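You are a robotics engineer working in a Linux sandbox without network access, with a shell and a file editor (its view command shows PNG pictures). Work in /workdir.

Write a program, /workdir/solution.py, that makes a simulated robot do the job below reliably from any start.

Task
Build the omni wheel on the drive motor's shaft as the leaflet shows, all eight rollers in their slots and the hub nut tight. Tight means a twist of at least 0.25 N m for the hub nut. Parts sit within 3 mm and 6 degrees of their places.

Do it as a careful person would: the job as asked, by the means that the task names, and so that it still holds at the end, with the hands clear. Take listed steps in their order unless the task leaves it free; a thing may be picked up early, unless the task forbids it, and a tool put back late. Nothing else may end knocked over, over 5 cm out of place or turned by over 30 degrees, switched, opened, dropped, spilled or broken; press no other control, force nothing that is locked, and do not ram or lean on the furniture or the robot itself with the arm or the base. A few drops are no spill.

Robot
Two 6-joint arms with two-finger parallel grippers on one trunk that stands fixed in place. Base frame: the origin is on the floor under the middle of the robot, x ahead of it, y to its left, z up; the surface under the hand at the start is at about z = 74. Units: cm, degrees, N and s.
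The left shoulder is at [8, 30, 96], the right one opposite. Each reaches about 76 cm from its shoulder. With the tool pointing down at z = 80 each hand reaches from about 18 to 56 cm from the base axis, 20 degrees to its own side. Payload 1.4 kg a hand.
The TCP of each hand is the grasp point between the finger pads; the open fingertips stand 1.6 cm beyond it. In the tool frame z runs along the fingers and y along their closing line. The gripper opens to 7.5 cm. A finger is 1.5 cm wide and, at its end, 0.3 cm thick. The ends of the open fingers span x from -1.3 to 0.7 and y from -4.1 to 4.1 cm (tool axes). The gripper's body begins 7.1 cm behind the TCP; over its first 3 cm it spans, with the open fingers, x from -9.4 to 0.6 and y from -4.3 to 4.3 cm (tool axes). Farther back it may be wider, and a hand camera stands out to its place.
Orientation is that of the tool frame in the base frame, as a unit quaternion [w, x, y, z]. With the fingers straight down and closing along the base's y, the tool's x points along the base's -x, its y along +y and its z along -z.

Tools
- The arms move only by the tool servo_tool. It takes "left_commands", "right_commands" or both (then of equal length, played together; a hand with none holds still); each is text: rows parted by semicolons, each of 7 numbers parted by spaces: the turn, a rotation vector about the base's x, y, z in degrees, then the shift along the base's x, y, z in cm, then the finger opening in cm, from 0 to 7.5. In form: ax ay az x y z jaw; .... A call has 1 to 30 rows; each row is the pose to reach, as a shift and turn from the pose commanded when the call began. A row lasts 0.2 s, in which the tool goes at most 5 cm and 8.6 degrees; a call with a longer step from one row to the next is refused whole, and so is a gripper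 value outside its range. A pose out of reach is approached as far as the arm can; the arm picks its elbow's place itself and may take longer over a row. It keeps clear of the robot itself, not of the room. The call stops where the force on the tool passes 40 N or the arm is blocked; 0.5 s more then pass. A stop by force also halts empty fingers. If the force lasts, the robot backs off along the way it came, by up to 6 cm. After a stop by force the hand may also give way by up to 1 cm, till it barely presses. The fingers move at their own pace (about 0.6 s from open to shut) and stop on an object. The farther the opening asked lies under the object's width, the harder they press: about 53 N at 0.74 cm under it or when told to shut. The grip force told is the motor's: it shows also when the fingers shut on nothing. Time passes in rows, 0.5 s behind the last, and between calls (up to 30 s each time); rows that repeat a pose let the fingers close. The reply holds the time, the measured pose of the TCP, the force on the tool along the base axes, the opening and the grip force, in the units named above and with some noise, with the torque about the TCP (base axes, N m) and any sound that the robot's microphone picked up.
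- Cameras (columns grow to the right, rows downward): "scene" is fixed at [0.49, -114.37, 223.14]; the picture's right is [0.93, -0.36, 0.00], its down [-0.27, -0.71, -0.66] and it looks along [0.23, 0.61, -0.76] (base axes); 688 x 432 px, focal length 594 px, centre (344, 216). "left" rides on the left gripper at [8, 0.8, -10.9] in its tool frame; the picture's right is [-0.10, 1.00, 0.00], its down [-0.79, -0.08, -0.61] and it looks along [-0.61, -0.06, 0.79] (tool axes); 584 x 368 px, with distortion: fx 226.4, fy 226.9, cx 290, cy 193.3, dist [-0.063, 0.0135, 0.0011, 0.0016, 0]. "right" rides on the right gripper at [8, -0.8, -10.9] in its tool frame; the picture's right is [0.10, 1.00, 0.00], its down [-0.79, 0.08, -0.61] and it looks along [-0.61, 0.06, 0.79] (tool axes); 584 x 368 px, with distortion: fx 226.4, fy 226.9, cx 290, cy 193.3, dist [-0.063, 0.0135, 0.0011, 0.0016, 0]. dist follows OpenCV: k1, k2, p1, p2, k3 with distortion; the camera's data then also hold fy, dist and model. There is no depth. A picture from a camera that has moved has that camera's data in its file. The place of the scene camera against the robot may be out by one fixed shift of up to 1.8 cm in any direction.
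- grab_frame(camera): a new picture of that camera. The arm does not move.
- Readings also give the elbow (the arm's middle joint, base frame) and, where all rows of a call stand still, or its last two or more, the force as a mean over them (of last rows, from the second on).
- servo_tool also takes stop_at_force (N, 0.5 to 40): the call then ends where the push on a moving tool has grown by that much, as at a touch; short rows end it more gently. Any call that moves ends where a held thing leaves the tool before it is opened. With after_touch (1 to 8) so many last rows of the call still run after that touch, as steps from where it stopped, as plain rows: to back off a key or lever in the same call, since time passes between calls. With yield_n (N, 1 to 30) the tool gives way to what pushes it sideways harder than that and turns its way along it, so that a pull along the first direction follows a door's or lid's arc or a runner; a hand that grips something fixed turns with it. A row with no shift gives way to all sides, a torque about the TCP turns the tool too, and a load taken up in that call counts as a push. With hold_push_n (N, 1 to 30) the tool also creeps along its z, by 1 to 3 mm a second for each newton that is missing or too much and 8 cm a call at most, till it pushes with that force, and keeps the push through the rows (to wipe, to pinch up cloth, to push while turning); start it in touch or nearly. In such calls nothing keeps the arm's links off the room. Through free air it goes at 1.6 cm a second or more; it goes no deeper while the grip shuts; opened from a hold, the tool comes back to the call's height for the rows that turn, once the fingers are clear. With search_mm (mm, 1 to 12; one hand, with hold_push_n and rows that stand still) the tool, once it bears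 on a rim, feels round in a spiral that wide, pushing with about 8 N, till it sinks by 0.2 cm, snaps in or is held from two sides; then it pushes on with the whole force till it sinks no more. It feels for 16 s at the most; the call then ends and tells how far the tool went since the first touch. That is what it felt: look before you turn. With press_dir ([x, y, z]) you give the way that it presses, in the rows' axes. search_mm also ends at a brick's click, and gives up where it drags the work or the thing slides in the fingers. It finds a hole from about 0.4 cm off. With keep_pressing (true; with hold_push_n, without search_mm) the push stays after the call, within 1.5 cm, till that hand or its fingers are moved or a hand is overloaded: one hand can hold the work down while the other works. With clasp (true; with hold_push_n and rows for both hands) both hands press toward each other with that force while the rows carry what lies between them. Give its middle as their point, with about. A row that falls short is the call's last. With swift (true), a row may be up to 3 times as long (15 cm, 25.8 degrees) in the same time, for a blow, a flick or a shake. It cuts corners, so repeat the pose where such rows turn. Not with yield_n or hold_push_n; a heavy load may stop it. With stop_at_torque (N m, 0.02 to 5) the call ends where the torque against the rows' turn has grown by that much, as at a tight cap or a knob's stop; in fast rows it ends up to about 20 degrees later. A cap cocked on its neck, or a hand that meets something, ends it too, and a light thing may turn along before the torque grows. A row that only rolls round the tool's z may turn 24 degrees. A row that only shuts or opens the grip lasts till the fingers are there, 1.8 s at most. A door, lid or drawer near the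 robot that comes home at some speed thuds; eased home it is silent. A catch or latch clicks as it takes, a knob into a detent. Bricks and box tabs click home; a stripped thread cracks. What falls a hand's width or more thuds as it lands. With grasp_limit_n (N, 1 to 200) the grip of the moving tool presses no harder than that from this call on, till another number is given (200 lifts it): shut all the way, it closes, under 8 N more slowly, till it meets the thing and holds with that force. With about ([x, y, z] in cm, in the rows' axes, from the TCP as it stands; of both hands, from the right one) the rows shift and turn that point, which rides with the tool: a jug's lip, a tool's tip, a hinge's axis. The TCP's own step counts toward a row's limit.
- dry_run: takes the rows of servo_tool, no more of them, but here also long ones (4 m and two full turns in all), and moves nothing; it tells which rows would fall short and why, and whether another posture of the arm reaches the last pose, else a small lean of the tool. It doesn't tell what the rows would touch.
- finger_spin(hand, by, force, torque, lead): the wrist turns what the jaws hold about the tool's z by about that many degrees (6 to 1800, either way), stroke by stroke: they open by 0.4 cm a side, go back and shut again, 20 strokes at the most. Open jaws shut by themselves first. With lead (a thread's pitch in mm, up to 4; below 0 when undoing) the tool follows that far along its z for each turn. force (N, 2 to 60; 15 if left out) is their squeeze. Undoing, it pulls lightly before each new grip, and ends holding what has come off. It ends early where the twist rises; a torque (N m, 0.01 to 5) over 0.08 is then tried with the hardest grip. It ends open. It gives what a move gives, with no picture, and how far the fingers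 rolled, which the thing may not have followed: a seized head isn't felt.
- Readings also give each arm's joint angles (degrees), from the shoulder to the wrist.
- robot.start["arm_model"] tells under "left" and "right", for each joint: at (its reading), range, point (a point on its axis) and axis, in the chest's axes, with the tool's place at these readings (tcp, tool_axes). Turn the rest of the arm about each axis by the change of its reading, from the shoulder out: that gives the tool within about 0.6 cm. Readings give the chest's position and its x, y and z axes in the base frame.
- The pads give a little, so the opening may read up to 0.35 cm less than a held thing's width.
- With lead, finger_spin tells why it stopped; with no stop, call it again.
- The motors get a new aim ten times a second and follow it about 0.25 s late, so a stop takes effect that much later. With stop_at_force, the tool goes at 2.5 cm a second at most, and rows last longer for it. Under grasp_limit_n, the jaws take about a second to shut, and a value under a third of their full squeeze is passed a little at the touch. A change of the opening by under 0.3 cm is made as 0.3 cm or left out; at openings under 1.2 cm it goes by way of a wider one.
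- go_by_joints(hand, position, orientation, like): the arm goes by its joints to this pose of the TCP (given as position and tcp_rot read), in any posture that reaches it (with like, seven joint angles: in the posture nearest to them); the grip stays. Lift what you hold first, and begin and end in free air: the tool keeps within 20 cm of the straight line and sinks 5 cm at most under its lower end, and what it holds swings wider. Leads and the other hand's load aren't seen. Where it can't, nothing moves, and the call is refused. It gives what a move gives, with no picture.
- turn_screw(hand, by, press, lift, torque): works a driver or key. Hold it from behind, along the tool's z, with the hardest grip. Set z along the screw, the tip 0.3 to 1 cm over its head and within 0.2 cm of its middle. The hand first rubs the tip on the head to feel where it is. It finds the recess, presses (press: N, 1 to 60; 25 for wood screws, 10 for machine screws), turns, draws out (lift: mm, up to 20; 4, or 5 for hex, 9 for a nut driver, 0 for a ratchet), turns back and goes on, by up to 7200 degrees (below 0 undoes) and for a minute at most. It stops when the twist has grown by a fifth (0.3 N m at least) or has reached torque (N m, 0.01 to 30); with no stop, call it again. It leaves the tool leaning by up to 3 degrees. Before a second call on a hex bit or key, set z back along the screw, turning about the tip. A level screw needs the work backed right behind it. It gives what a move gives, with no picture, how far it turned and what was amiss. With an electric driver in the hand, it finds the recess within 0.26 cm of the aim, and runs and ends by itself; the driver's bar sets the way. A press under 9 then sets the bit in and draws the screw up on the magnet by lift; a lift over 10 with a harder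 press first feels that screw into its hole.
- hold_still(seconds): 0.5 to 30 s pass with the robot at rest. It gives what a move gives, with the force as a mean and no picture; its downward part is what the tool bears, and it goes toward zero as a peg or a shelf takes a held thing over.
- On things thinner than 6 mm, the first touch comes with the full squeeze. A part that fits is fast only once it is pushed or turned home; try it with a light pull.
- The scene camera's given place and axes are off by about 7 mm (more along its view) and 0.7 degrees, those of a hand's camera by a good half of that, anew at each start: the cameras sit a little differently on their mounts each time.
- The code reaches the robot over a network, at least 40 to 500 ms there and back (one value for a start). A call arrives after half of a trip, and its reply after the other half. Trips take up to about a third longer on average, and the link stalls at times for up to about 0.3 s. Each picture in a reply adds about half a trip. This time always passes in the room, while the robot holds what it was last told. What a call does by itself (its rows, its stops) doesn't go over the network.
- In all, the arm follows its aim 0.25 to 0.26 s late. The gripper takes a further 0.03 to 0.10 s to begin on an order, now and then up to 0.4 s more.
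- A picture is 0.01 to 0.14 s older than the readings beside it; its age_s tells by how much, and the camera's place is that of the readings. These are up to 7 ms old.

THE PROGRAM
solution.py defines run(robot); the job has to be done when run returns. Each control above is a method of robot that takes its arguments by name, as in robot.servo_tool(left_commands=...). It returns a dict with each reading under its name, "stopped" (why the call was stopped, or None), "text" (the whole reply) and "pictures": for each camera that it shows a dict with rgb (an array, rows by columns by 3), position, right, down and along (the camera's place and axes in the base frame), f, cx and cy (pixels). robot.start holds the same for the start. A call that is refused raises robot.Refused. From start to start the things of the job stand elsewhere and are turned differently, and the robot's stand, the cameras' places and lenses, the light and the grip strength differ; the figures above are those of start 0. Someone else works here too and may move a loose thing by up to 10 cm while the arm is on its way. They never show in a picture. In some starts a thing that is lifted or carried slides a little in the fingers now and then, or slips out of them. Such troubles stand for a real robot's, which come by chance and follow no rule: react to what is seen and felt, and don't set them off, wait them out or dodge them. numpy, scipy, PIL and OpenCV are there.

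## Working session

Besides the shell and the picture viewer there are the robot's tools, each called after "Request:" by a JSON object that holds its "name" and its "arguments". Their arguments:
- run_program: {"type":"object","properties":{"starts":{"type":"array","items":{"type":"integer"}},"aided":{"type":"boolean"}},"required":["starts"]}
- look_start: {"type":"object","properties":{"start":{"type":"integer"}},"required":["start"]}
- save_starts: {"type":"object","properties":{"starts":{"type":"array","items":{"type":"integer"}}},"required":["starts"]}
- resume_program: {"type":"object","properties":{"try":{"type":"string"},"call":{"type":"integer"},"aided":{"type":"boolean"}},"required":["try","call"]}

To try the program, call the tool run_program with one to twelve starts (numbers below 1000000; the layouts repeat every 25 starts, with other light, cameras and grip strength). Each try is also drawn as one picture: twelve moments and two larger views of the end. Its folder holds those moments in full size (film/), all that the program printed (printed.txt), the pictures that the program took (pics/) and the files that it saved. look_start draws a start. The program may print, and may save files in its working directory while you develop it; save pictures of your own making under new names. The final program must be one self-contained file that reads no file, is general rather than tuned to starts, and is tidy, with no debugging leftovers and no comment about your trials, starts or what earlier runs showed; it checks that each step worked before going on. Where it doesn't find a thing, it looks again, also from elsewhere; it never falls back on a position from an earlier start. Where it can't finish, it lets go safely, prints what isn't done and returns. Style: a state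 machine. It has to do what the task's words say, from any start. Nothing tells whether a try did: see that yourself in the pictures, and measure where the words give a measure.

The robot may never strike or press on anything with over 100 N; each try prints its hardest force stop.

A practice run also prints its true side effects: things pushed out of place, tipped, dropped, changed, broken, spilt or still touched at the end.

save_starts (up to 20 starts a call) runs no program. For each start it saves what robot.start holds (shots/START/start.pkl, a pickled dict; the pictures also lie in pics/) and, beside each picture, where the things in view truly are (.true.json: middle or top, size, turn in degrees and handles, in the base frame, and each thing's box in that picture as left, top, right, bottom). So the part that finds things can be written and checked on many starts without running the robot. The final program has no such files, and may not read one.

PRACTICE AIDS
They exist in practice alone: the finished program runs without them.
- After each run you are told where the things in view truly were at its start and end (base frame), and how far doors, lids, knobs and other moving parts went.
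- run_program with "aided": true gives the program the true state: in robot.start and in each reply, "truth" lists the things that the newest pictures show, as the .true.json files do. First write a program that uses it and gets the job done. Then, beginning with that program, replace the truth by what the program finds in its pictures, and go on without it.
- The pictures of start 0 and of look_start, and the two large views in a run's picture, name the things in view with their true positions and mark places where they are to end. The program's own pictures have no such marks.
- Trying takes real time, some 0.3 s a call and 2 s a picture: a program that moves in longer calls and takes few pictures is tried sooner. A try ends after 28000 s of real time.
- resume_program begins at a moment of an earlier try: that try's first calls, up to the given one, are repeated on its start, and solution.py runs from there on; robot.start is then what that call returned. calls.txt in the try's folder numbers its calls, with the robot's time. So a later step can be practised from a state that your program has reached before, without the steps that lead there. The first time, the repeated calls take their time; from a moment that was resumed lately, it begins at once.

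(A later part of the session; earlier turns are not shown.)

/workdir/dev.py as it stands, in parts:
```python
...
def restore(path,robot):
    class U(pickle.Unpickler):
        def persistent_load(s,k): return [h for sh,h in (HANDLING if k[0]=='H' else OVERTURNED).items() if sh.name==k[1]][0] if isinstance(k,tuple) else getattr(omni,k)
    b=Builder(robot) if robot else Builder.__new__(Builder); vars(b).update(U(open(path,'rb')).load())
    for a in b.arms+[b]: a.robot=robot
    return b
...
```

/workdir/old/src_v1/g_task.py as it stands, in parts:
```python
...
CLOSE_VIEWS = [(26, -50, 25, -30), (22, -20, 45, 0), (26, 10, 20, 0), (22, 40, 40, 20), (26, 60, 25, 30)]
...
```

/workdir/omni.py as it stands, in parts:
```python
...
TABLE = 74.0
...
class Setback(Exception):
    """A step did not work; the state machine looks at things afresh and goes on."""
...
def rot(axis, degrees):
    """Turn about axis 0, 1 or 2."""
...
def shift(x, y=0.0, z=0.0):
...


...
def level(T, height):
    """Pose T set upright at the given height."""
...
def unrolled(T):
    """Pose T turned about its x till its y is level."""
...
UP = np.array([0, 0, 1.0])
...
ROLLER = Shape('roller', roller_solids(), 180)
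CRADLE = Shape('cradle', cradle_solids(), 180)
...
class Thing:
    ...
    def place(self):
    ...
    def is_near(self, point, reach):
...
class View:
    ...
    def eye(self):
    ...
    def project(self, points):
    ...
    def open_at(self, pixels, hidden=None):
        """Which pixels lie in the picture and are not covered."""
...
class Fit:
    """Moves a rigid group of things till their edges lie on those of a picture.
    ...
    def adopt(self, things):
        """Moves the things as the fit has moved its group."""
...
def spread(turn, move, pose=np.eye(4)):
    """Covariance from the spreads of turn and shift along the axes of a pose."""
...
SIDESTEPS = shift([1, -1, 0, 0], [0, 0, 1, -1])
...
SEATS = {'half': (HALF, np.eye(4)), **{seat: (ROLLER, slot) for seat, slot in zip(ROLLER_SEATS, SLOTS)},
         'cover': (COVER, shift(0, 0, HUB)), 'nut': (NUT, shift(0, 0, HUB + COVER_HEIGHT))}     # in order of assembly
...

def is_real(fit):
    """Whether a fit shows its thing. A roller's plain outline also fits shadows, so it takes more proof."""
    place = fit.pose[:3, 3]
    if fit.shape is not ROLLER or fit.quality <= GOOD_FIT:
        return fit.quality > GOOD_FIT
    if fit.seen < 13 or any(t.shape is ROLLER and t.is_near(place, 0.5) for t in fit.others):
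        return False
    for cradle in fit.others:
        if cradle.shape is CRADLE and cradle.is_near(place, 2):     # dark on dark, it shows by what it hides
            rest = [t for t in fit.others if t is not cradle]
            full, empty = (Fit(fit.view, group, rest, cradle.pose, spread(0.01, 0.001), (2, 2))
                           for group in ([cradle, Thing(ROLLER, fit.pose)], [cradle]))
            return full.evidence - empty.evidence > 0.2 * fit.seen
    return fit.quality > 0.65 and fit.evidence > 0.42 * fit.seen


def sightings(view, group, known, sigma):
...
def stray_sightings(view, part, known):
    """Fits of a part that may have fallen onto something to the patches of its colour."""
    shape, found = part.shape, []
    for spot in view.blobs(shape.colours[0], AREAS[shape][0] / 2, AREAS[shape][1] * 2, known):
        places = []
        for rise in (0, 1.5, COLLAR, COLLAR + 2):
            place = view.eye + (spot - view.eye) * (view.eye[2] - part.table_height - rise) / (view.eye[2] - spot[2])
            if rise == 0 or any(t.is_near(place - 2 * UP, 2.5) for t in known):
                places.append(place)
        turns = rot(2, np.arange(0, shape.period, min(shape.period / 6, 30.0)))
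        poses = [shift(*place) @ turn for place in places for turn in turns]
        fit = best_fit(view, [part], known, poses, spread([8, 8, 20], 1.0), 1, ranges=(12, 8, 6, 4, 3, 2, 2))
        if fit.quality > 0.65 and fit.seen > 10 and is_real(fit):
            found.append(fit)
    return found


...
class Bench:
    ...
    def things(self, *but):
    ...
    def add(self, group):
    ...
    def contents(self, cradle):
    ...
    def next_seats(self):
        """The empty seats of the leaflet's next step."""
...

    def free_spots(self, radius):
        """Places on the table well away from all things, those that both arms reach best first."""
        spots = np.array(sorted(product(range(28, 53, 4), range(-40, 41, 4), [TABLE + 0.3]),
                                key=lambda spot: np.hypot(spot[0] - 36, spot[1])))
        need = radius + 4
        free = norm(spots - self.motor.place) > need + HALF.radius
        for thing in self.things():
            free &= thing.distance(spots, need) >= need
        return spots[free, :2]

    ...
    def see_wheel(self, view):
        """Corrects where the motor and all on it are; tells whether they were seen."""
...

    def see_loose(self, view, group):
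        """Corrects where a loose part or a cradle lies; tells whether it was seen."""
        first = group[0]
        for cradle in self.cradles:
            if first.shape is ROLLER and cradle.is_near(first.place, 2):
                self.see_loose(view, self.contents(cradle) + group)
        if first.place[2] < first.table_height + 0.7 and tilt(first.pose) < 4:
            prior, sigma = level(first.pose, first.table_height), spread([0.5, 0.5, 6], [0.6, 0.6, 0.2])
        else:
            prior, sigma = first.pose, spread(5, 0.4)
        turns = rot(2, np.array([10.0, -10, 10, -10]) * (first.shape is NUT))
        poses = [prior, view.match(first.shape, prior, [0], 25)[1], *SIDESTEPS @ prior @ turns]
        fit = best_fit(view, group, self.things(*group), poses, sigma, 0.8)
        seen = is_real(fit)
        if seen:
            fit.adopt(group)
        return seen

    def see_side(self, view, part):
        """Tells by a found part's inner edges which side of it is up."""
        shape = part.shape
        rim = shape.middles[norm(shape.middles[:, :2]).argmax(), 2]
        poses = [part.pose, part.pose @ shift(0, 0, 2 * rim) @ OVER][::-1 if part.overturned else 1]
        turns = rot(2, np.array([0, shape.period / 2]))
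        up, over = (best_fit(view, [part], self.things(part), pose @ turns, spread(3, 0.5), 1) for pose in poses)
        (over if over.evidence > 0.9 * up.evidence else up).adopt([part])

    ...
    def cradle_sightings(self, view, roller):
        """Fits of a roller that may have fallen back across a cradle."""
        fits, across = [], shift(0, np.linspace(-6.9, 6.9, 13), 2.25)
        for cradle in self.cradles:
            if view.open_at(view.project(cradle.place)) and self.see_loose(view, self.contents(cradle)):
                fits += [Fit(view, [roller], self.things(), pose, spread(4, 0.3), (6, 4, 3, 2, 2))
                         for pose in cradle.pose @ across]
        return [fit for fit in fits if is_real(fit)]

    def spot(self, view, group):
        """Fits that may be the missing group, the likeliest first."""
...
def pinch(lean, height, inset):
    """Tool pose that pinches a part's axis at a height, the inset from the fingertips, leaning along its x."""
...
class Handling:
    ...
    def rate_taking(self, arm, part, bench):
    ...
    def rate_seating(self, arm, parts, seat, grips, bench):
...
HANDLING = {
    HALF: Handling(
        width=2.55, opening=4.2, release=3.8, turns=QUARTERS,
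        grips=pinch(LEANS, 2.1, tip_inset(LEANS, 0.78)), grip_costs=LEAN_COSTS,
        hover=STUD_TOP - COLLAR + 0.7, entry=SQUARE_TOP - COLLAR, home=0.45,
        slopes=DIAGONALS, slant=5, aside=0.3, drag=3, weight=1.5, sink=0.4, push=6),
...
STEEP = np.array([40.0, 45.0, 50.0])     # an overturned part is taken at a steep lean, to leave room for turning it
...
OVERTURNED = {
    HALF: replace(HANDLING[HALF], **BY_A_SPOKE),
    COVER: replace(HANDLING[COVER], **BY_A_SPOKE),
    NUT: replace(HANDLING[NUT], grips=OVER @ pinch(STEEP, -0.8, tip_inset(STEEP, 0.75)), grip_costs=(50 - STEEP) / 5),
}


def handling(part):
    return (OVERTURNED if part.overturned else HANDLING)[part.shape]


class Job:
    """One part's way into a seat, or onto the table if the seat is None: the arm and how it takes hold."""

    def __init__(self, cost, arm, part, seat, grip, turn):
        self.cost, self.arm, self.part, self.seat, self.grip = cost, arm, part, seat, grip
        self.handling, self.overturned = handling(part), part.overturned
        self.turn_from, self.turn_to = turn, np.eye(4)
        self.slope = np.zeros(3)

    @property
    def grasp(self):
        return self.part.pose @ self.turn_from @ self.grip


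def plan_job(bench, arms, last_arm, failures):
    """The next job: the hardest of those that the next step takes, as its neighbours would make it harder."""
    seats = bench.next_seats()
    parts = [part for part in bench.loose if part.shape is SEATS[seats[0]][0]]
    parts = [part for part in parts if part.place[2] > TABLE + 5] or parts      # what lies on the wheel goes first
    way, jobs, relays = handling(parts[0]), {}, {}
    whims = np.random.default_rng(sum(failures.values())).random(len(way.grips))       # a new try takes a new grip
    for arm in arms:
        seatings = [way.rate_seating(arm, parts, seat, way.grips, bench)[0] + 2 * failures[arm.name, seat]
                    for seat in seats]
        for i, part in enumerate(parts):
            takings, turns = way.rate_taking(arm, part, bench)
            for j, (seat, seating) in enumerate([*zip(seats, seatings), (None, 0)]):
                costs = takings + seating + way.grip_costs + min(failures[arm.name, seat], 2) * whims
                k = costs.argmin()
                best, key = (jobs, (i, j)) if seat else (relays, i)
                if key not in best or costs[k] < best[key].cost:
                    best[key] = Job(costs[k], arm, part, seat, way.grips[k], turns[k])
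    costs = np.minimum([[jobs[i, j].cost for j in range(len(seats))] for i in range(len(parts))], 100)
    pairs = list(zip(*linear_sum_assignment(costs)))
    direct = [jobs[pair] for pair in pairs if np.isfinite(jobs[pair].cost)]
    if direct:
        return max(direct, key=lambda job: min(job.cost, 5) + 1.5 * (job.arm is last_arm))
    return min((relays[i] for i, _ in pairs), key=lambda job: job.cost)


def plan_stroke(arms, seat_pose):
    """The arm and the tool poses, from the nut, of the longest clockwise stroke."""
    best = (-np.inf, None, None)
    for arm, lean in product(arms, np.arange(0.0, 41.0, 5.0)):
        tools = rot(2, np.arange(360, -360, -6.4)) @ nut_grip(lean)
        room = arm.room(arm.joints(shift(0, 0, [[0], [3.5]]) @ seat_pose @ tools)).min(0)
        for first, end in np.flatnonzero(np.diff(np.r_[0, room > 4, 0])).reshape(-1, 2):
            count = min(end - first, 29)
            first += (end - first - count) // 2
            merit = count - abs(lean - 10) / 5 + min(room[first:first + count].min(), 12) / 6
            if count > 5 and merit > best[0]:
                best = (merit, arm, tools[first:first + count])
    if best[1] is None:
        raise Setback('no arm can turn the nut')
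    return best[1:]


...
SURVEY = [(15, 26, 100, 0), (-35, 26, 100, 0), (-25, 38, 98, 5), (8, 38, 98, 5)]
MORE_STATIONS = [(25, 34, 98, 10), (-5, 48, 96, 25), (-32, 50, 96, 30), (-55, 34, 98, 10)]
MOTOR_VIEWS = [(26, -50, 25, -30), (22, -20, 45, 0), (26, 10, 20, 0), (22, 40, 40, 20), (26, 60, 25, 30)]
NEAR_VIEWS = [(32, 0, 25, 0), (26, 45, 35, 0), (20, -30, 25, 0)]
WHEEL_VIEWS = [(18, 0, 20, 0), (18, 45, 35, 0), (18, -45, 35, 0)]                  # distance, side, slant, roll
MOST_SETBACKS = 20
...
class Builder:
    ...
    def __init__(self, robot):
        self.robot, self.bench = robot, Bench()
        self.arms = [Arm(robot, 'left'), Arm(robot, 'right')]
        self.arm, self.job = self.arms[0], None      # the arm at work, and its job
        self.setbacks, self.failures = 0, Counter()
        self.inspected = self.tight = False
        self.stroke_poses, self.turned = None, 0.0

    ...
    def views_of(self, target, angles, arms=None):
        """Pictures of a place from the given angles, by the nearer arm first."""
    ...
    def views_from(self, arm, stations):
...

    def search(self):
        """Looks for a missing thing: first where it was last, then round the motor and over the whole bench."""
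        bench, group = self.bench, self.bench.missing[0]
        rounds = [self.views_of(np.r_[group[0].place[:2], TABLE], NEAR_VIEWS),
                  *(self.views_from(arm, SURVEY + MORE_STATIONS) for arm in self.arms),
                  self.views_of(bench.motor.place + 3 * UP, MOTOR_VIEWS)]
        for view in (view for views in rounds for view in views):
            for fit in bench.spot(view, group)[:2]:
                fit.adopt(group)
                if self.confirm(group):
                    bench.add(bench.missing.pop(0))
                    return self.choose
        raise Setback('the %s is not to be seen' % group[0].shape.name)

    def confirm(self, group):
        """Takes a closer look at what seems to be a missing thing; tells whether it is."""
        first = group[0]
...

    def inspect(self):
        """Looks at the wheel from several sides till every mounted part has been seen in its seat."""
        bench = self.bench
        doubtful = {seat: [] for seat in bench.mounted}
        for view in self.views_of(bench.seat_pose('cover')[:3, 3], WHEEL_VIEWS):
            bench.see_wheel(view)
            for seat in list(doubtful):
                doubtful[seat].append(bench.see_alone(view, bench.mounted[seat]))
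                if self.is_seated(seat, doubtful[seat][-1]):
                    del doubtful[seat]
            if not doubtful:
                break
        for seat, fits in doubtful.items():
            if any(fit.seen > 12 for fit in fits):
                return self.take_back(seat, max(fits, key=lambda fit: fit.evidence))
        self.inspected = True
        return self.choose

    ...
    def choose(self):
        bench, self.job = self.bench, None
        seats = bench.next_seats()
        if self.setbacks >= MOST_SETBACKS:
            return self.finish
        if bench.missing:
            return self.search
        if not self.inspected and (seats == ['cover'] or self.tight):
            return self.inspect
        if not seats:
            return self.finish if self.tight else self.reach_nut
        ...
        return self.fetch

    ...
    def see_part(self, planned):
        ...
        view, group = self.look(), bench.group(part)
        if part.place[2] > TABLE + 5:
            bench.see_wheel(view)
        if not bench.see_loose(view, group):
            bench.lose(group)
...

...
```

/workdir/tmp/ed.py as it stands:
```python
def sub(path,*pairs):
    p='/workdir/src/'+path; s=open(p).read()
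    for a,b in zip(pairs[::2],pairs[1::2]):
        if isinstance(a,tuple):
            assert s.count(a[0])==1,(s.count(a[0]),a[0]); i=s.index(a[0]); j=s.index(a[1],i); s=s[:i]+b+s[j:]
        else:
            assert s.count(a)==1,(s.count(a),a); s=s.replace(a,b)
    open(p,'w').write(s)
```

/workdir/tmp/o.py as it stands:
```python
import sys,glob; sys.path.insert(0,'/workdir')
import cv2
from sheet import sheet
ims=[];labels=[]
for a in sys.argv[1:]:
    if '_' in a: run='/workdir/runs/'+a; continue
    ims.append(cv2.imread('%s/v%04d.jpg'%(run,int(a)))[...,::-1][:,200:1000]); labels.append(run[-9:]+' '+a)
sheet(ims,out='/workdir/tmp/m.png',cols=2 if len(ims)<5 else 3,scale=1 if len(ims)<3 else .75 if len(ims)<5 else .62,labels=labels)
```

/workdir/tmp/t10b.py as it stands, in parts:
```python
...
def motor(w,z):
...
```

View /workdir/tmp/m.png

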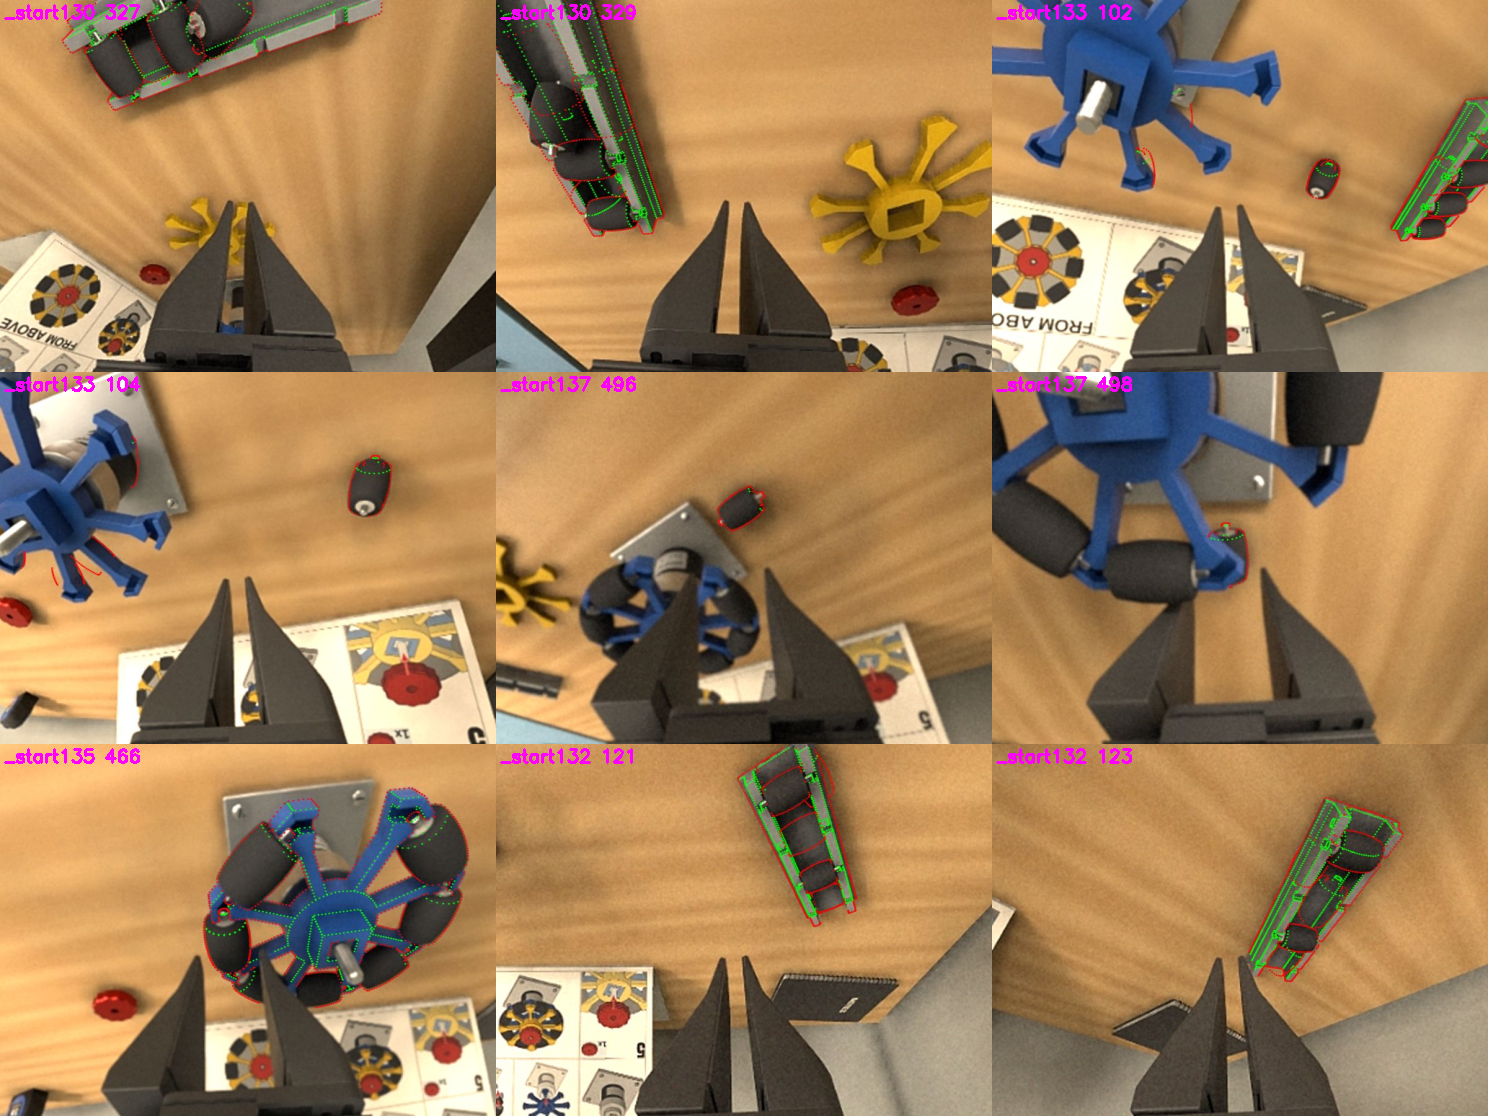

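```bash
cd /workdir/tmp && cat > e1.py <<'E'
from ed import sub
sub('e_bench.py',
'''def is_real(fit):
    """Whether a fit shows its thing. A roller's plain outline also fits shadows, so it takes more proof."""''',
'''def is_real(fit, proof=0.42):
    """Whether a fit shows its thing. A roller's plain outline also fits shadows, so it takes more proof."""''',
'''    return fit.quality > 0.65 and fit.evidence > 0.42 * fit.seen

''','''    return fit.quality > 0.65 and fit.evidence > proof * fit.seen


def best_pitch(view, roller, known, pose):
    """The fit of a roller that lies at about this pose, level or propped up at either end."""
    poses = level(pose, pose[2, 3]) @ rot(1, np.array([0, 28, -28, 55, -55.0]))
    fits = [Fit(view, [roller], known, pose, spread([6, 6, 10], 0.8), (10, 7, 5, 3, 2, 2)) for pose in poses]
    return max(fits, key=lambda fit: fit.evidence + 1.5 * (fit is fits[0]))

''',
'''        if fit.quality > 0.65 and fit.seen > 10''','''        if shape is ROLLER and fit.quality > 0.45:
            fit = best_pitch(view, part, known, fit.pose)
        if fit.quality > 0.65 and fit.seen > 10''',
('''    def see_loose(self, view, group):''','''        if first.place[2] <'''),'''    def see_beneath(self, view, part):
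        """Corrects where the wheel or the cradle is that a stray part lies on."""
        if part.place[2] > TABLE + 5:
            self.see_wheel(view)
        for cradle in self.cradles:
            if part.shape is ROLLER and cradle.is_near(part.place, 2):
                self.see_loose(view, self.contents(cradle) + [part])

    def see_loose(self, view, group):
        """Corrects where a loose part or a cradle lies; tells whether it was seen."""
        first = group[0]
        self.see_beneath(view, first)
''',
'seen = is_real(fit)','seen = is_real(fit, 0.2)',
'''    def see_side(self, view, part):''','''    def see_stray(self, view, group):
        """Tells whether a close look bears out a sighting, and corrects how the thing lies."""
        first = group[0]
        if first.shape is ROLLER:
            self.see_beneath(view, first)
            poses = [first.pose, *SIDESTEPS @ first.pose]
            fit = max((best_pitch(view, first, self.things(), pose) for pose in poses), key=lambda fit: fit.evidence)
            seen = is_real(fit)
            first.pose = unrolled(fit.pose) if seen else first.pose
            return seen
        seen = self.see_loose(view, group)
        if seen and first.shape is not CRADLE:
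            self.see_side(view, first)
        return seen

    def see_side(self, view, part):''',
('''        """Fits of a roller that may have fallen back across''','''        return [fit for fit in fits if is_real(fit)]'''),'''        """Fits of a roller that may have fallen back onto a cradle, across it or along."""
        fits, poses = [], list(shift(0, np.linspace(-6.9, 6.9, 13), 2.25))
        poses += [shift(0, y, 1.9 + abs(pitch) / 60) @ rot(2, 90.0) @ rot(1, pitch)
                  for y, pitch in product(np.linspace(-7.5, 7.5, 11), (0.0, 30.0, -30.0))]
        for cradle in self.cradles:
            if view.open_at(view.project(cradle.place)) and self.see_loose(view, self.contents(cradle)):
                fits += [Fit(view, [roller], self.things(), pose, spread(6, 0.4), (6, 4, 3, 2, 2))
                         for pose in cradle.pose @ poses]
''')
sub('g_task.py',
('''    def search(self):''','''    def inspect(self):'''),'''    def search(self):
        """Looks for a missing thing: first where it was last, then round the motor and over the whole bench."""
        bench, group = self.bench, self.bench.missing[0]
        rounds = [self.views_of(np.r_[group[0].place[:2], TABLE], NEAR_VIEWS),
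                  *(self.views_from(arm, SURVEY + MORE_STATIONS) for arm in self.arms),
                  self.views_of(bench.motor.place + 3 * UP, MOTOR_VIEWS)]
        for view in (view for views in rounds for view in views):
            for fit in bench.spot(view, group)[:2]:
                fit.adopt(group)
                if any(bench.see_stray(close, group) for close in islice(self.views_of(group[0].place, CLOSE_VIEWS), 2)):
                    bench.add(bench.missing.pop(0))
                    return self.choose
        self.searched = True
        raise Setback('the %s is not to be seen' % group[0].shape.name)

''',
"WHEEL_VIEWS = [(18, 0, 20, 0)","CLOSE_VIEWS = [(19, 0, 30, 0), (19, 40, 35, 0)]\nWHEEL_VIEWS = [(18, 0, 20, 0)",
"self.inspected = self.tight = False","self.searched = self.inspected = self.tight = False",
'''        if bench.missing:
            return self.search
''','''        if bench.missing and not (self.searched and bench.next_parts()):
            return self.search
        self.searched = False
''',
'''        if part.place[2] > TABLE + 5:
            bench.see_wheel(view)
''','')
sub('e_bench.py','''    def free_spots(''','''    def next_parts(self):
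        """The parts at hand for the next step; what lies on the wheel goes first."""
        parts = [part for seat in self.next_seats()[:1] for part in self.loose if part.shape is SEATS[seat][0]]
        return [part for part in parts if part.place[2] > TABLE + 5] or parts

    def free_spots(''')
sub('f_plan.py',
('''def handling(part):''','''def plan_stroke('''),'''class Job:
    """One part's way into a seat, or onto the table if the seat is None, with the best grip for that."""

    def __init__(self, arm, part, seat, handling, costs, turns):
        self.arm, self.part, self.seat, self.handling = arm, part, seat, handling
        best = (costs + handling.grip_costs).argmin()
        self.cost, self.grip = (costs + handling.grip_costs)[best], handling.grips[best]
        self.turn_from, self.turn_to = turns[best], np.eye(4)
        self.overturned, self.slope = part.overturned, np.zeros(3)

    @property
    def grasp(self):
        return self.part.pose @ self.turn_from @ self.grip


def plan_job(bench, arms, last_arm, failures):
    """The next job: the hardest of those that the next step takes, as its neighbours would make it harder."""
    seats, parts = bench.next_seats(), bench.next_parts()
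    way = (OVERTURNED if parts[0].overturned else HANDLING)[parts[0].shape]
    dice = np.random.default_rng(sum(failures.values()))

    def job(arm, part, seat, way, costs, turns):
        whims = min(failures[arm.name, seat], 2) * dice.random(len(costs))      # a new try takes a new grip
        return Job(arm, part, seat, way, costs + whims + 2 * failures[arm.name, seat], turns)

    options = {(i, j): [] for i, j in product(range(len(parts)), range(len(seats)))}
    for arm in arms:
        seatings = [way.rate_seating(arm, parts, seat, way.grips, bench)[0] for seat in seats]
        takings = [way.rate_taking(arm, part, bench) for part in parts]
        for i, j in options:
            options[i, j].append(job(arm, parts[i], seats[j], way, takings[i][0] + seatings[j], takings[i][1]))
    jobs = {pair: min(options[pair], key=lambda job: job.cost) for pair in options}
    costs = np.reshape([min(job.cost, 100) for job in jobs.values()], (len(parts), len(seats)))
    direct = [jobs[pair] for pair in zip(*linear_sum_assignment(costs)) if np.isfinite(jobs[pair].cost)]
    if direct:
        return max(direct, key=lambda job: min(job.cost, 5) + 1.5 * (job.arm is last_arm))
    ways = [way, BY_THE_ENDS] if parts[0].shape is ROLLER else [way]
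    relays = [job(arm, part, None, way, *way.rate_taking(arm, part, bench))
              for arm, part, way in product(arms, parts, ways)]
    return min(relays, key=lambda job: job.cost)


''',
'''grip_costs=(50 - STEEP) / 5),
}

''','''grip_costs=(50 - STEEP) / 5),
}
BY_THE_ENDS = replace(      # for a roller that has no room at its sides
    HANDLING[ROLLER], width=4.2, opening=5.6, release=5.6, grip_costs=np.array([6, 7, 7, 9, 9]),
    grips=rot(1, np.array([0, 7, -7, 14, -14.0])) @ rot(2, 90.0) @ pinch(0.0, 0, 0.65))

''')
E
python e1.py && cd .. && ./build.sh && cat build.sh && awk 'length>120' omni.py; ls runs/050_start13[0357]/*choose.pkl | awk -F/ '{printf "%s %s; ", $2, substr($3,2,4)}'
```

```text
#!/bin/sh
cd /workdir && cat src/*.py > omni.py
                if any(bench.see_stray(close, group) for close in islice(self.views_of(group[0].place, CLOSE_VIEWS), 2)):
050_start130 0040; 050_start130 0072; 050_start130 0100; 050_start130 0120; 050_start130 0126; 050_start130 0159; 050_start130 0200; 050_start130 0220; 050_start130 0278; 050_start130 0308; 050_start130 0323; 050_start130 0409; 050_start130 0491; 050_start130 0571; 050_start133 0040; 050_start133 0083; 050_start133 0098; 050_start133 0227; 050_start133 0356; 050_start133 0470; 050_start135 0040; 050_start135 0079; 050_start135 0100; 050_start135 0137; 050_start135 0151; 050_start135 0155; 050_start135 0169; 050_start135 0249; 050_start135 0259; 050_start135 0267; 050_start135 0283; 050_start135 0298; 050_start135 0302; 050_start135 0317; 050_start135 0321; 050_start135 0355; 050_start135 0385; 050_start135 0413; 050_start135 0436; 050_start135 0466; 050_start135 0470; 050_start135 0516; 050_start135 0520; 050_start135 0559; 050_start135 0563; 050_start135 0609; 050_start137 0040; 050_start137 0088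; 050_start137 0109; 050_start137 0115; 050_start137 0158; 050_start137 0173; 050_start137 0177; 050_start137 0214; 050_start137 0241; 050_start137 0278; 050_start137 0310; 050_start137 0329; 050_start137 0347; 050_start137 0362; 050_start137 0366; 050_start137 0386; 050_start137 0390; 050_start137 0428; 050_start137 0463; 050_start137 0482; 050_start137 0486; 050_start137 0492; 050_start137 0496; 050_start137 0502; 050_start137 0506; 050_start137 0512; 050_start137 0516; 
```

```bash
cd /workdir/tmp && cat > e1.py <<'E'
from ed import sub
sub('g_task.py','''                if any(bench.see_stray(close, group) for close in islice(self.views_of(group[0].place, CLOSE_VIEWS), 2)):
''','''                closer = islice(self.views_of(group[0].place, CLOSE_VIEWS), 2)
                if any(bench.see_stray(close, group) for close in closer):
''')
sub('f_plan.py','''        best = (costs + handling.grip_costs).argmin()
        self.cost, self.grip = (costs + handling.grip_costs)[best], handling.grips[best]
        self.turn_from, self.turn_to = turns[best], np.eye(4)
        self.overturned, self.slope = part.overturned, np.zeros(3)
''','''        best = costs.argmin()
        self.cost, self.grip, self.turn_from = costs[best], handling.grips[best], turns[best]
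        self.overturned, self.turn_to, self.slope = part.overturned, np.eye(4), np.zeros(3)
''','costs + whims + 2 * failures','costs + way.grip_costs + whims + 2 * failures')
E
python e1.py && cd .. && ./build.sh && sed -i "s/b=Builder(robot) if robot else Builder.__new__(Builder); /b=Builder(robot) if robot else Builder.__new__(Builder); b.searched=False; /" dev.py && cat >> dev.py <<'E'
def resume(robot,*options):
    """options: (run, call); the one whose time fits is taken"""
    import re,glob
    def t(run,n): return [float(m[2]) for m in re.finditer(r'@(\d+) t=(\d+)',open('/workdir/runs/%s/dev.txt'%run).read()) if int(m[1])==n][0]
    r,n=min(options,key=lambda o:abs(t(*o)-robot.start['time']))
    run(robot,sorted(glob.glob('/workdir/runs/%s/s%04d_*.pkl'%(r,n)))[0])
E
cat > solution.py <<'E'
import sys
sys.path.insert(0,'/workdir')
import dev
def run(robot): dev.resume(robot,('050_start130',323),('050_start133',98),('050_start135',466),('050_start137',486))
E
grep -h "CHOOSE @323\b" runs/050_start130/dev.txt;  grep -h "CHOOSE @98\b" runs/050_start133/dev.txt;  grep -h "CHOOSE @466\b" runs/050_start135/dev.txt;  grep -h "CHOOSE @486\b" runs/050_start137/dev.txt
cd tmp; OMP_NUM_THREADS=1 python - <<'E'
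from replay import *
for run,n in(('050_start135',470),('050_start135',516),('050_start137',486),('050_start137',88)):
    b=restore('/workdir/runs/%s/s%04d_choose.pkl'%(run,n),None); t=time.time()
    if b.bench.next_parts():
        j=plan_job(b.bench,b.arms,b.arm,b.failures); print(j.arm.name,j.part.place,j.seat,j.cost,j.handling.width,time.time()-t)
E
```

```text
CHOOSE @323 t=635
CHOOSE @98 t=210
CHOOSE @466 t=967
CHOOSE @486 t=1025
right [ 41.84 -24.53  76.25] None 14.781919775489827 4.2 2.1499929428100586
left [47.45 17.64 75.29] roller 4 1.8917340476914761 2.45 2.790294647216797
left [38.58 42.78 76.13] roller 1 1.0961665487980172 2.45 14.111271381378174
```

Request:
{"name": "resume_program", "arguments": {"try": "050_start130", "call": 323}}

```text
start 130: the program ran to its end; ended at 1631 s after 477 calls; force stops 0; side effects: none; picture: runs/051_start130/film.png
truly, at the start (base frame, cm): slotted wheel half middle [52.2, 32.2, 75.4], turned 62.0 degrees; wheel cover middle [47.7, -2.1, 74.9], turned 111.0 degrees; roller middle [43.4, 47.1, 76.1], turned -67.0 degrees; roller middle [47.7, 48.9, 76.1], turned -67.0 degrees; roller middle [51.9, 50.7, 76.1], turned -67.0 degrees; roller middle [56.1, 52.5, 76.1], turned -67.0 degrees; roller middle [32.6, -24.8, 76.1], turned -89.0 degrees; roller middle [37.2, -24.7, 76.1], turned -89.0 degrees; roller middle [41.8, -24.6, 76.1], turned -89.0 degrees; roller middle [46.4, -24.5, 76.1], turned -89.0 degrees; hub nut middle [61.7, 4.7, 74.9], turned -139.0 degrees; roller cradle middle [39.6, -24.6, 75.1], turned -89.0 degrees; roller cradle middle [49.8, 49.8, 75.1], turned -67.0 degrees; link middle [39.0, -71.0, 75.9], turned -90.0 degrees; parts board middle [44.7, -71.0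, 74.8], turned -90.0 degrees
truly, at the end (base frame, cm): slotted wheel half middle [49.5, 15.0, 83.2], turned 0.0 degrees; wheel cover middle [47.7, -2.1, 74.9], turned 111.0 degrees; roller middle [55.5, 15.0, 82.6], turned 90.0 degrees; roller middle [53.8, 10.8, 82.6], turned -135.0 degrees; roller middle [53.7, 19.2, 82.6], turned 135.0 degrees; roller middle [55.9, 52.2, 76.4], turned -71.0 degrees; roller middle [49.5, 21.0, 82.6], turned 0.0 degrees; roller middle [45.2, 10.8, 82.6], turned -45.0 degrees; roller middle [49.5, 9.0, 82.6], turned 180.0 degrees; roller middle [43.5, 15.0, 82.6], turned -90.0 degrees; hub nut middle [61.7, 4.7, 74.9], turned -139.0 degrees; roller cradle middle [49.4, 49.7, 75.1], turned -67.0 degrees; notebook middle [85.5, 61.0, 74.6], turned -8.0 degrees; roller cradle middle [40.6, -25.1, 75.1], turned -105.0 degrees; link middle [39.0, -71.0, 75.9], turned -90.0 degrees; parts board middle [44.7, -71.0, 74.8], turned -90.0 degrees
@332 Setback: the roller is not where it was
@368 Setback: the fingers missed the roller
@395 Setback: the fingers missed the roller
@427 Setback: the fingers missed the roller
@573 Setback: no hand can get at the roller
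@648 Setback: the roller is not to be seen
@672 Setback: the roller is not where it was
@700 Setback: the roller is not where it was
@712 Setback: no hand can get at the roller
@730 Setback: the roller is not where it was
@758 Setback: the roller is not where it was
@776 Setback: the roller is not where it was
@800 orkdir/dev.py", line 33, in g
    r=f(self,*a,**k); after(self,r,*a,**k); return r
  File "/workdir/omni.py", line 1576, in fetch
    self.see_part(planned)
    ~~~~~~~~~~~~~^^^^^^^^^
  File "/workdir/omni.py", line 1600, in see_part
    raise Setback('the %s is not where it was' % group[0].shape.name)
          ~~~~~~~^^^^^^^^^^^^^^^^^^^^^^^^^^^^^^^^^^^^^^^^^^^^^^^^^^^^
  File "/workdir/dev.py", line 106, in si
    if SEEN[-4:]==[a]*4 and 'slipped' not in a[0]: raise RuntimeError('repeats')
                                                   ^^^^^^^^^^^^^^^^^^^^^^^^^^^^^
RuntimeError: repeats

half:0/0/0 roller:6/3/3 cover:0/0/0 nut:0/0/0 real 466 s
```

Request:
{"name": "resume_program", "arguments": {"try": "050_start133", "call": 98}}

```text
start 133: the program ran to its end; ended at 1284 s after 440 calls; force stops 0; side effects: none; picture: runs/052_start133/film.png
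truly, at the start (base frame, cm): slotted wheel half middle [35.8, 14.0, 75.4], turned 80.0 degrees; wheel cover middle [47.5, -10.3, 74.9], turned 18.0 degrees; roller middle [43.4, 38.2, 76.1], turned -54.0 degrees; roller middle [47.1, 40.9, 76.1], turned -54.0 degrees; roller middle [50.9, 43.5, 76.1], turned -54.0 degrees; roller middle [54.6, 46.2, 76.1], turned -54.0 degrees; roller middle [41.0, -31.8, 76.1], turned -75.0 degrees; roller middle [45.5, -30.6, 76.1], turned -75.0 degrees; roller middle [49.9, -29.4, 76.1], turned -75.0 degrees; roller middle [54.3, -28.2, 76.1], turned -75.0 degrees; hub nut middle [62.9, -13.8, 74.9], turned -148.0 degrees; roller cradle middle [47.7, -30.0, 75.1], turned -75.0 degrees; roller cradle middle [49.0, 42.2, 75.1], turned -54.0 degrees; link middle [39.0, -76.0, 75.9], turned -90.0 degrees
truly, at the end (base frame, cm): slotted wheel half middle [49.5, 10.0, 83.2], turned 180.0 degrees; wheel cover middle [49.5, 9.9, 83.9], turned 89.0 degrees; roller middle [45.4, 14.2, 82.6], turned 45.0 degrees; roller middle [55.5, 9.9, 82.6], turned -90.0 degrees; roller middle [49.6, 16.0, 82.6], turned 0.0 degrees; roller middle [53.8, 14.1, 82.6], turned -45.0 degrees; roller middle [53.7, 5.7, 82.6], turned 45.0 degrees; roller middle [45.2, 5.8, 82.6], turned -45.0 degrees; roller middle [43.6, 10.0, 82.6], turned 90.0 degrees; roller middle [49.5, 4.0, 82.6], turned -1.0 degrees; hub nut middle [49.5, 10.0, 85.7], turned -160.0 degrees; roller cradle middle [47.6, -30.0, 75.1], turned -75.0 degrees; roller cradle middle [49.0, 42.2, 75.1], turned -54.0 degrees
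The wheel is built and its nut is tight.
half:0/0/0 roller:9/8/8 cover:1/1/1 nut:5/1/1 real 402 s
```

Request:
{"name": "resume_program", "arguments": {"try": "050_start135", "call": 466}}

```text
start 135: the program ran to its end; ended at 1542 s after 229 calls; force stops 0; side effects: none; picture: runs/053_start135/film.png
truly, at the start (base frame, cm): slotted wheel half middle [56.3, 30.0, 75.4], turned 54.0 degrees; wheel cover middle [32.1, 2.5, 74.9], turned -69.0 degrees; roller middle [42.3, 48.0, 76.1], turned -99.0 degrees; roller middle [46.8, 47.3, 76.1], turned -99.0 degrees; roller middle [51.3, 46.6, 76.1], turned -99.0 degrees; roller middle [55.9, 45.9, 76.1], turned -99.0 degrees; roller middle [34.9, -28.8, 76.1], turned -60.0 degrees; roller middle [38.9, -26.5, 76.1], turned -60.0 degrees; roller middle [42.9, -24.2, 76.1], turned -60.0 degrees; roller middle [46.9, -22.0, 76.1], turned -60.0 degrees; hub nut middle [63.7, -9.7, 74.9], turned -166.0 degrees; roller cradle middle [41.0, -25.3, 75.1], turned -60.0 degrees
truly, at the end (base frame, cm): slotted wheel half middle [49.5, 10.0, 83.2], turned 0.0 degrees; wheel cover middle [49.5, 10.0, 83.9], turned -91.0 degrees; roller middle [55.5, 9.9, 82.6], turned 90.0 degrees; roller middle [49.5, 16.0, 82.6], turned 180.0 degrees; roller middle [53.7, 14.2, 82.6], turned 135.0 degrees; roller middle [49.5, 4.0, 82.6], turned 180.0 degrees; roller middle [53.8, 5.7, 82.6], turned 45.0 degrees; roller middle [43.5, 10.1, 82.6], turned -90.0 degrees; roller middle [45.3, 14.3, 82.6], turned 45.0 degrees; roller middle [45.2, 5.8, 82.6], turned -45.0 degrees; hub nut middle [49.5, 10.0, 85.7], turned -161.0 degrees; roller cradle middle [41.0, -25.4, 75.1], turned -60.0 degrees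; roller cradle middle [49.2, 47.0, 75.1], turned -99.0 degrees
The wheel is built and its nut is tight.
half:0/0/0 roller:1/1/1 cover:1/1/1 nut:1/1/1 real 183 s
```

Request:
{"name": "resume_program", "arguments": {"try": "050_start137", "call": 486}}

```text
start 137: the program ran to its end; ended at 1595 s after 220 calls; force stops 0; side effects: none; picture: runs/054_start137/film.png
truly, at the start (base frame, cm): slotted wheel half middle [55.2, 28.1, 75.4], turned 105.0 degrees; wheel cover middle [40.7, -8.7, 74.9], turned 53.0 degrees; roller middle [37.9, 43.3, 76.1], turned -72.0 degrees; roller middle [42.3, 44.7, 76.1], turned -72.0 degrees; roller middle [46.6, 46.2, 76.1], turned -72.0 degrees; roller middle [51.0, 47.6, 76.1], turned -72.0 degrees; roller middle [44.7, -33.6, 76.1], turned -64.0 degrees; roller middle [48.9, -31.6, 76.1], turned -64.0 degrees; roller middle [53.0, -29.6, 76.1], turned -64.0 degrees; roller middle [57.1, -27.6, 76.1], turned -64.0 degrees; hub nut middle [62.0, -4.7, 74.9], turned -95.0 degrees; roller cradle middle [51.0, -30.6, 75.1], turned -64.0 degrees; roller cradle middle [44.5, 45.5, 75.1], turned -72.0 degrees
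truly, at the end (base frame, cm): slotted wheel half middle [49.5, 10.0, 83.2], turned 90.0 degrees; wheel cover middle [49.5, 10.0, 83.9], turned 90.0 degrees; roller middle [55.5, 10.0, 82.6], turned 90.0 degrees; roller middle [45.3, 14.3, 82.6], turned 45.0 degrees; roller middle [49.5, 16.0, 82.6], turned -180.0 degrees; roller middle [53.7, 14.2, 82.6], turned 135.0 degrees; roller middle [53.8, 5.8, 82.6], turned -135.0 degrees; roller middle [49.5, 4.0, 82.6], turned 1.0 degrees; roller middle [43.6, 10.0, 82.6], turned 90.0 degrees; roller middle [45.3, 5.7, 82.6], turned -45.0 degrees; hub nut middle [49.5, 10.0, 85.7], turned -98.0 degrees; roller cradle middle [50.8, -30.7, 75.1], turned -64.0 degrees; roller cradle middle [44.3, 45.4, 75.1], turned -72.0 degrees
The wheel is built and its nut is tight.
half:0/0/0 roller:1/1/1 cover:1/1/1 nut:1/1/1 real 191 s
```

```bash
cd /workdir && awk '/SETBACK 573/{p=1} p' runs/051_start130/dev.txt | grep -v "sweep\|relax\|glide" | awk '/CHOOSE @(6[5-9]|7[0-3])/{c=6} c>0{print; c--}' | cut -c1-125 | head -40; awk '/job .* hub nut/{p=1} p' runs/052_start133/dev.txt | grep "seen\|dip\|bear\|ENTER\|seated" | head -26 | cut -c1-75; python tmp/o.py 051_start130 672 700
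```

```text
CHOOSE @652 t=1326
SEARCH @652 t=1326
   fit 654 cradle q0.93 n78 e100 b0.65 [0.21 0.18 0.11 -0.15 -0.10 0.13] 
   fit 654 roller q0.42 n24 e-0 b0.12 [15.81 31.99 -94.91 -5.77 -3.24 1.47] x12
   fit 656 cradle q0.93 n109 e151 b0.32 [-0.18 -0.28 -0.11 0.13 0.04 -0.14] 
   fit 656 roller q0.35 n27 e-3 b0.18 [-38.92 -6.64 146.15 -4.85 -2.42 -0.31] x12
CHOOSE @670 t=1368
 job left roller [56.56 52.09 77.18] -> roller 4 cost 7.5 lean 40 roll 0
FETCH @670 t=1368
   fit 672 cradle q0.80 n135 e131 b0.21 [0.98 0.16 0.39 0.00 0.35 -0.03] x3
   fit 672 roller q0.51 n31 e1 b-0.02 [0.98 -0.07 2.54 0.58 -0.22 -0.45] x6
** SETBACK 672 the roller is not where it was
CHOOSE @676 t=1378
SEARCH @676 t=1378
   fit 678 cradle q0.91 n79 e97 b0.60 [-0.77 -0.18 -0.20 -0.10 -0.11 0.02] 
   fit 678 roller q0.49 n27 e-1 b0.12 [-13.54 -21.22 -65.81 -6.10 -2.17 -0.52] x12
   fit 678 roller q0.38 n23 e-2 b-0.01 [-33.51 -7.63 -154.71 -6.68 -0.49 -1.66] x12
   fit 680 cradle q0.91 n101 e128 b0.40 [0.08 0.14 0.23 0.15 -0.02 -0.06] 
CHOOSE @698 t=1424
 job left roller [57.02 52.70 76.52] -> roller 4 cost 17.8 lean 50 roll 15
FETCH @698 t=1424
   fit 700 cradle q0.74 n123 e102 b0.62 [0.21 0.33 0.03 -0.04 0.07 0.01] x6
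   fit 700 roller q0.57 n34 e4 b-0.11 [-1.47 4.95 1.30 0.85 -0.28 -0.18] x6
** SETBACK 700 the roller is not where it was
CHOOSE @704 t=1435
SEARCH @704 t=1435
   fit 706 cradle q0.95 n76 e96 b0.51 [-0.39 -0.05 0.04 -0.04 -0.09 0.07] 
   fit 706 roller q0.72 n12 e1 b-0.18 [-45.49 -21.03 -168.39 -4.04 -2.96 -1.55] x12
   fit 708 cradle q0.92 n100 e135 b0.35 [0.10 0.01 0.15 0.13 -0.00 -0.13] 
   fit 710 cradle q0.70 n114 e88 b0.44 [0.01 -0.13 -0.13 -0.11 0.05 0.20] x6
CHOOSE @712 t=1448
** SETBACK 712 no hand can get at the roller
RECOVER @712 t=1448
CHOOSE @716 t=1456
SEARCH @716 t=1456
   fit 718 cradle q0.94 n74 e90 b0.50 [-0.41 0.24 0.31 -0.03 -0.03 0.12] 
   fit 718 roller q0.29 n27 e-3 b0.12 [-21.62 -56.85 -97.98 -6.09 -2.06 0.76] x12
   fit 720 cradle q0.95 n158 e211 b0.38 [0.49 -0.07 -0.34 -0.12 0.07 -0.28] 
   fit 720 roller q0.46 n32 e-2 b0.29 [66.07 26.15 144.88 -7.47 -3.61 1.85] x12
CHOOSE @728 t=1485
   => seen off[-0.83 0.59 4.09] rot[-0.91 0.22 1.22] f[-1.9, -2.2, -0.8] w4
   => seen off[-0.20 -0.45 2.08] rot[6.30 -5.74 0.56] f[2.3, 1.7, -1.1] w4.
   => seen off[-0.25 -0.28 2.29] rot[6.30 -6.64 0.10] f[1.0, 1.0, -1.2] w4.
   => seen off[-0.22 -0.26 2.29] rot[6.42 -6.58 -0.06] f[1.0, 1.0, -1.2] w4
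   dip 373 off[-0.15 -0.15 1.80] rot[6.42 -6.58 -0.06] f[-1.6, -1.7, 1.6] w
   bear 374 off[0.13 0.25 1.80] rot[3.77 -3.64 0.09] f[-2.9, -2.6, 2.4] w4.
   ENTER False
   => seen off[-0.33 0.15 2.44] rot[-6.10 -6.25 -0.44] f[-2.6, -3.0, -1.4] 
   => seen off[-0.06 0.38 2.42] rot[-6.03 -6.85 -0.50] f[-0.8, -1.8, -0.1] 
   dip 382 off[0.05 0.45 2.01] rot[-6.31 -6.79 -0.42] f[-3.2, -3.4, 0.0] w4
   bear 383 off[0.41 -0.45 1.94] rot[-4.34 -4.25 -0.44] f[-1.4, -1.3, 8.4] 
   ENTER False
   => seen off[-0.42 -0.39 2.26] rot[6.50 -6.29 0.53] f[2.5, 3.1, 0.7] w4.5
   => seen off[-0.22 -0.34 2.51] rot[6.56 -6.82 0.86] f[-0.5, 0.8, -1.4] w4
   dip 390 off[-0.08 -0.29 1.81] rot[6.26 -6.50 0.53] f[-1.8, -0.6, 0.3] w4
   bear 391 off[0.29 0.14 1.80] rot[3.72 -3.49 0.12] f[-2.0, -2.8, 2.6] w4.
   ENTER False
   => seen off[0.05 0.34 2.64] rot[-6.21 -6.78 0.41] f[-2.5, -3.7, -2.0] w4
   dip 396 off[0.04 0.31 1.99] rot[-6.86 -6.57 0.61] f[-2.0, -3.2, 1.0] w4.
   bear 397 off[0.45 -0.18 1.89] rot[-3.54 -4.02 -0.67] f[-2.8, -2.0, 6.1] 
   ENTER False
   => seen off[-0.55 -0.13 2.27] rot[6.47 -6.13 0.01] f[2.1, 2.0, -0.4] w4.
   => seen off[-0.33 -0.13 2.48] rot[6.58 -6.58 0.57] f[1.3, 2.4, -1.2] w4.
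   dip 405 off[-0.38 -0.19 1.31] rot[6.03 -6.09 0.65] f[-0.2, 0.0, 0.5] w4.
   bear 406 off[-0.31 -0.11 0.77] rot[2.55 -2.52 0.54] f[-1.8, -2.5, 0.6] w
   ENTER True
```

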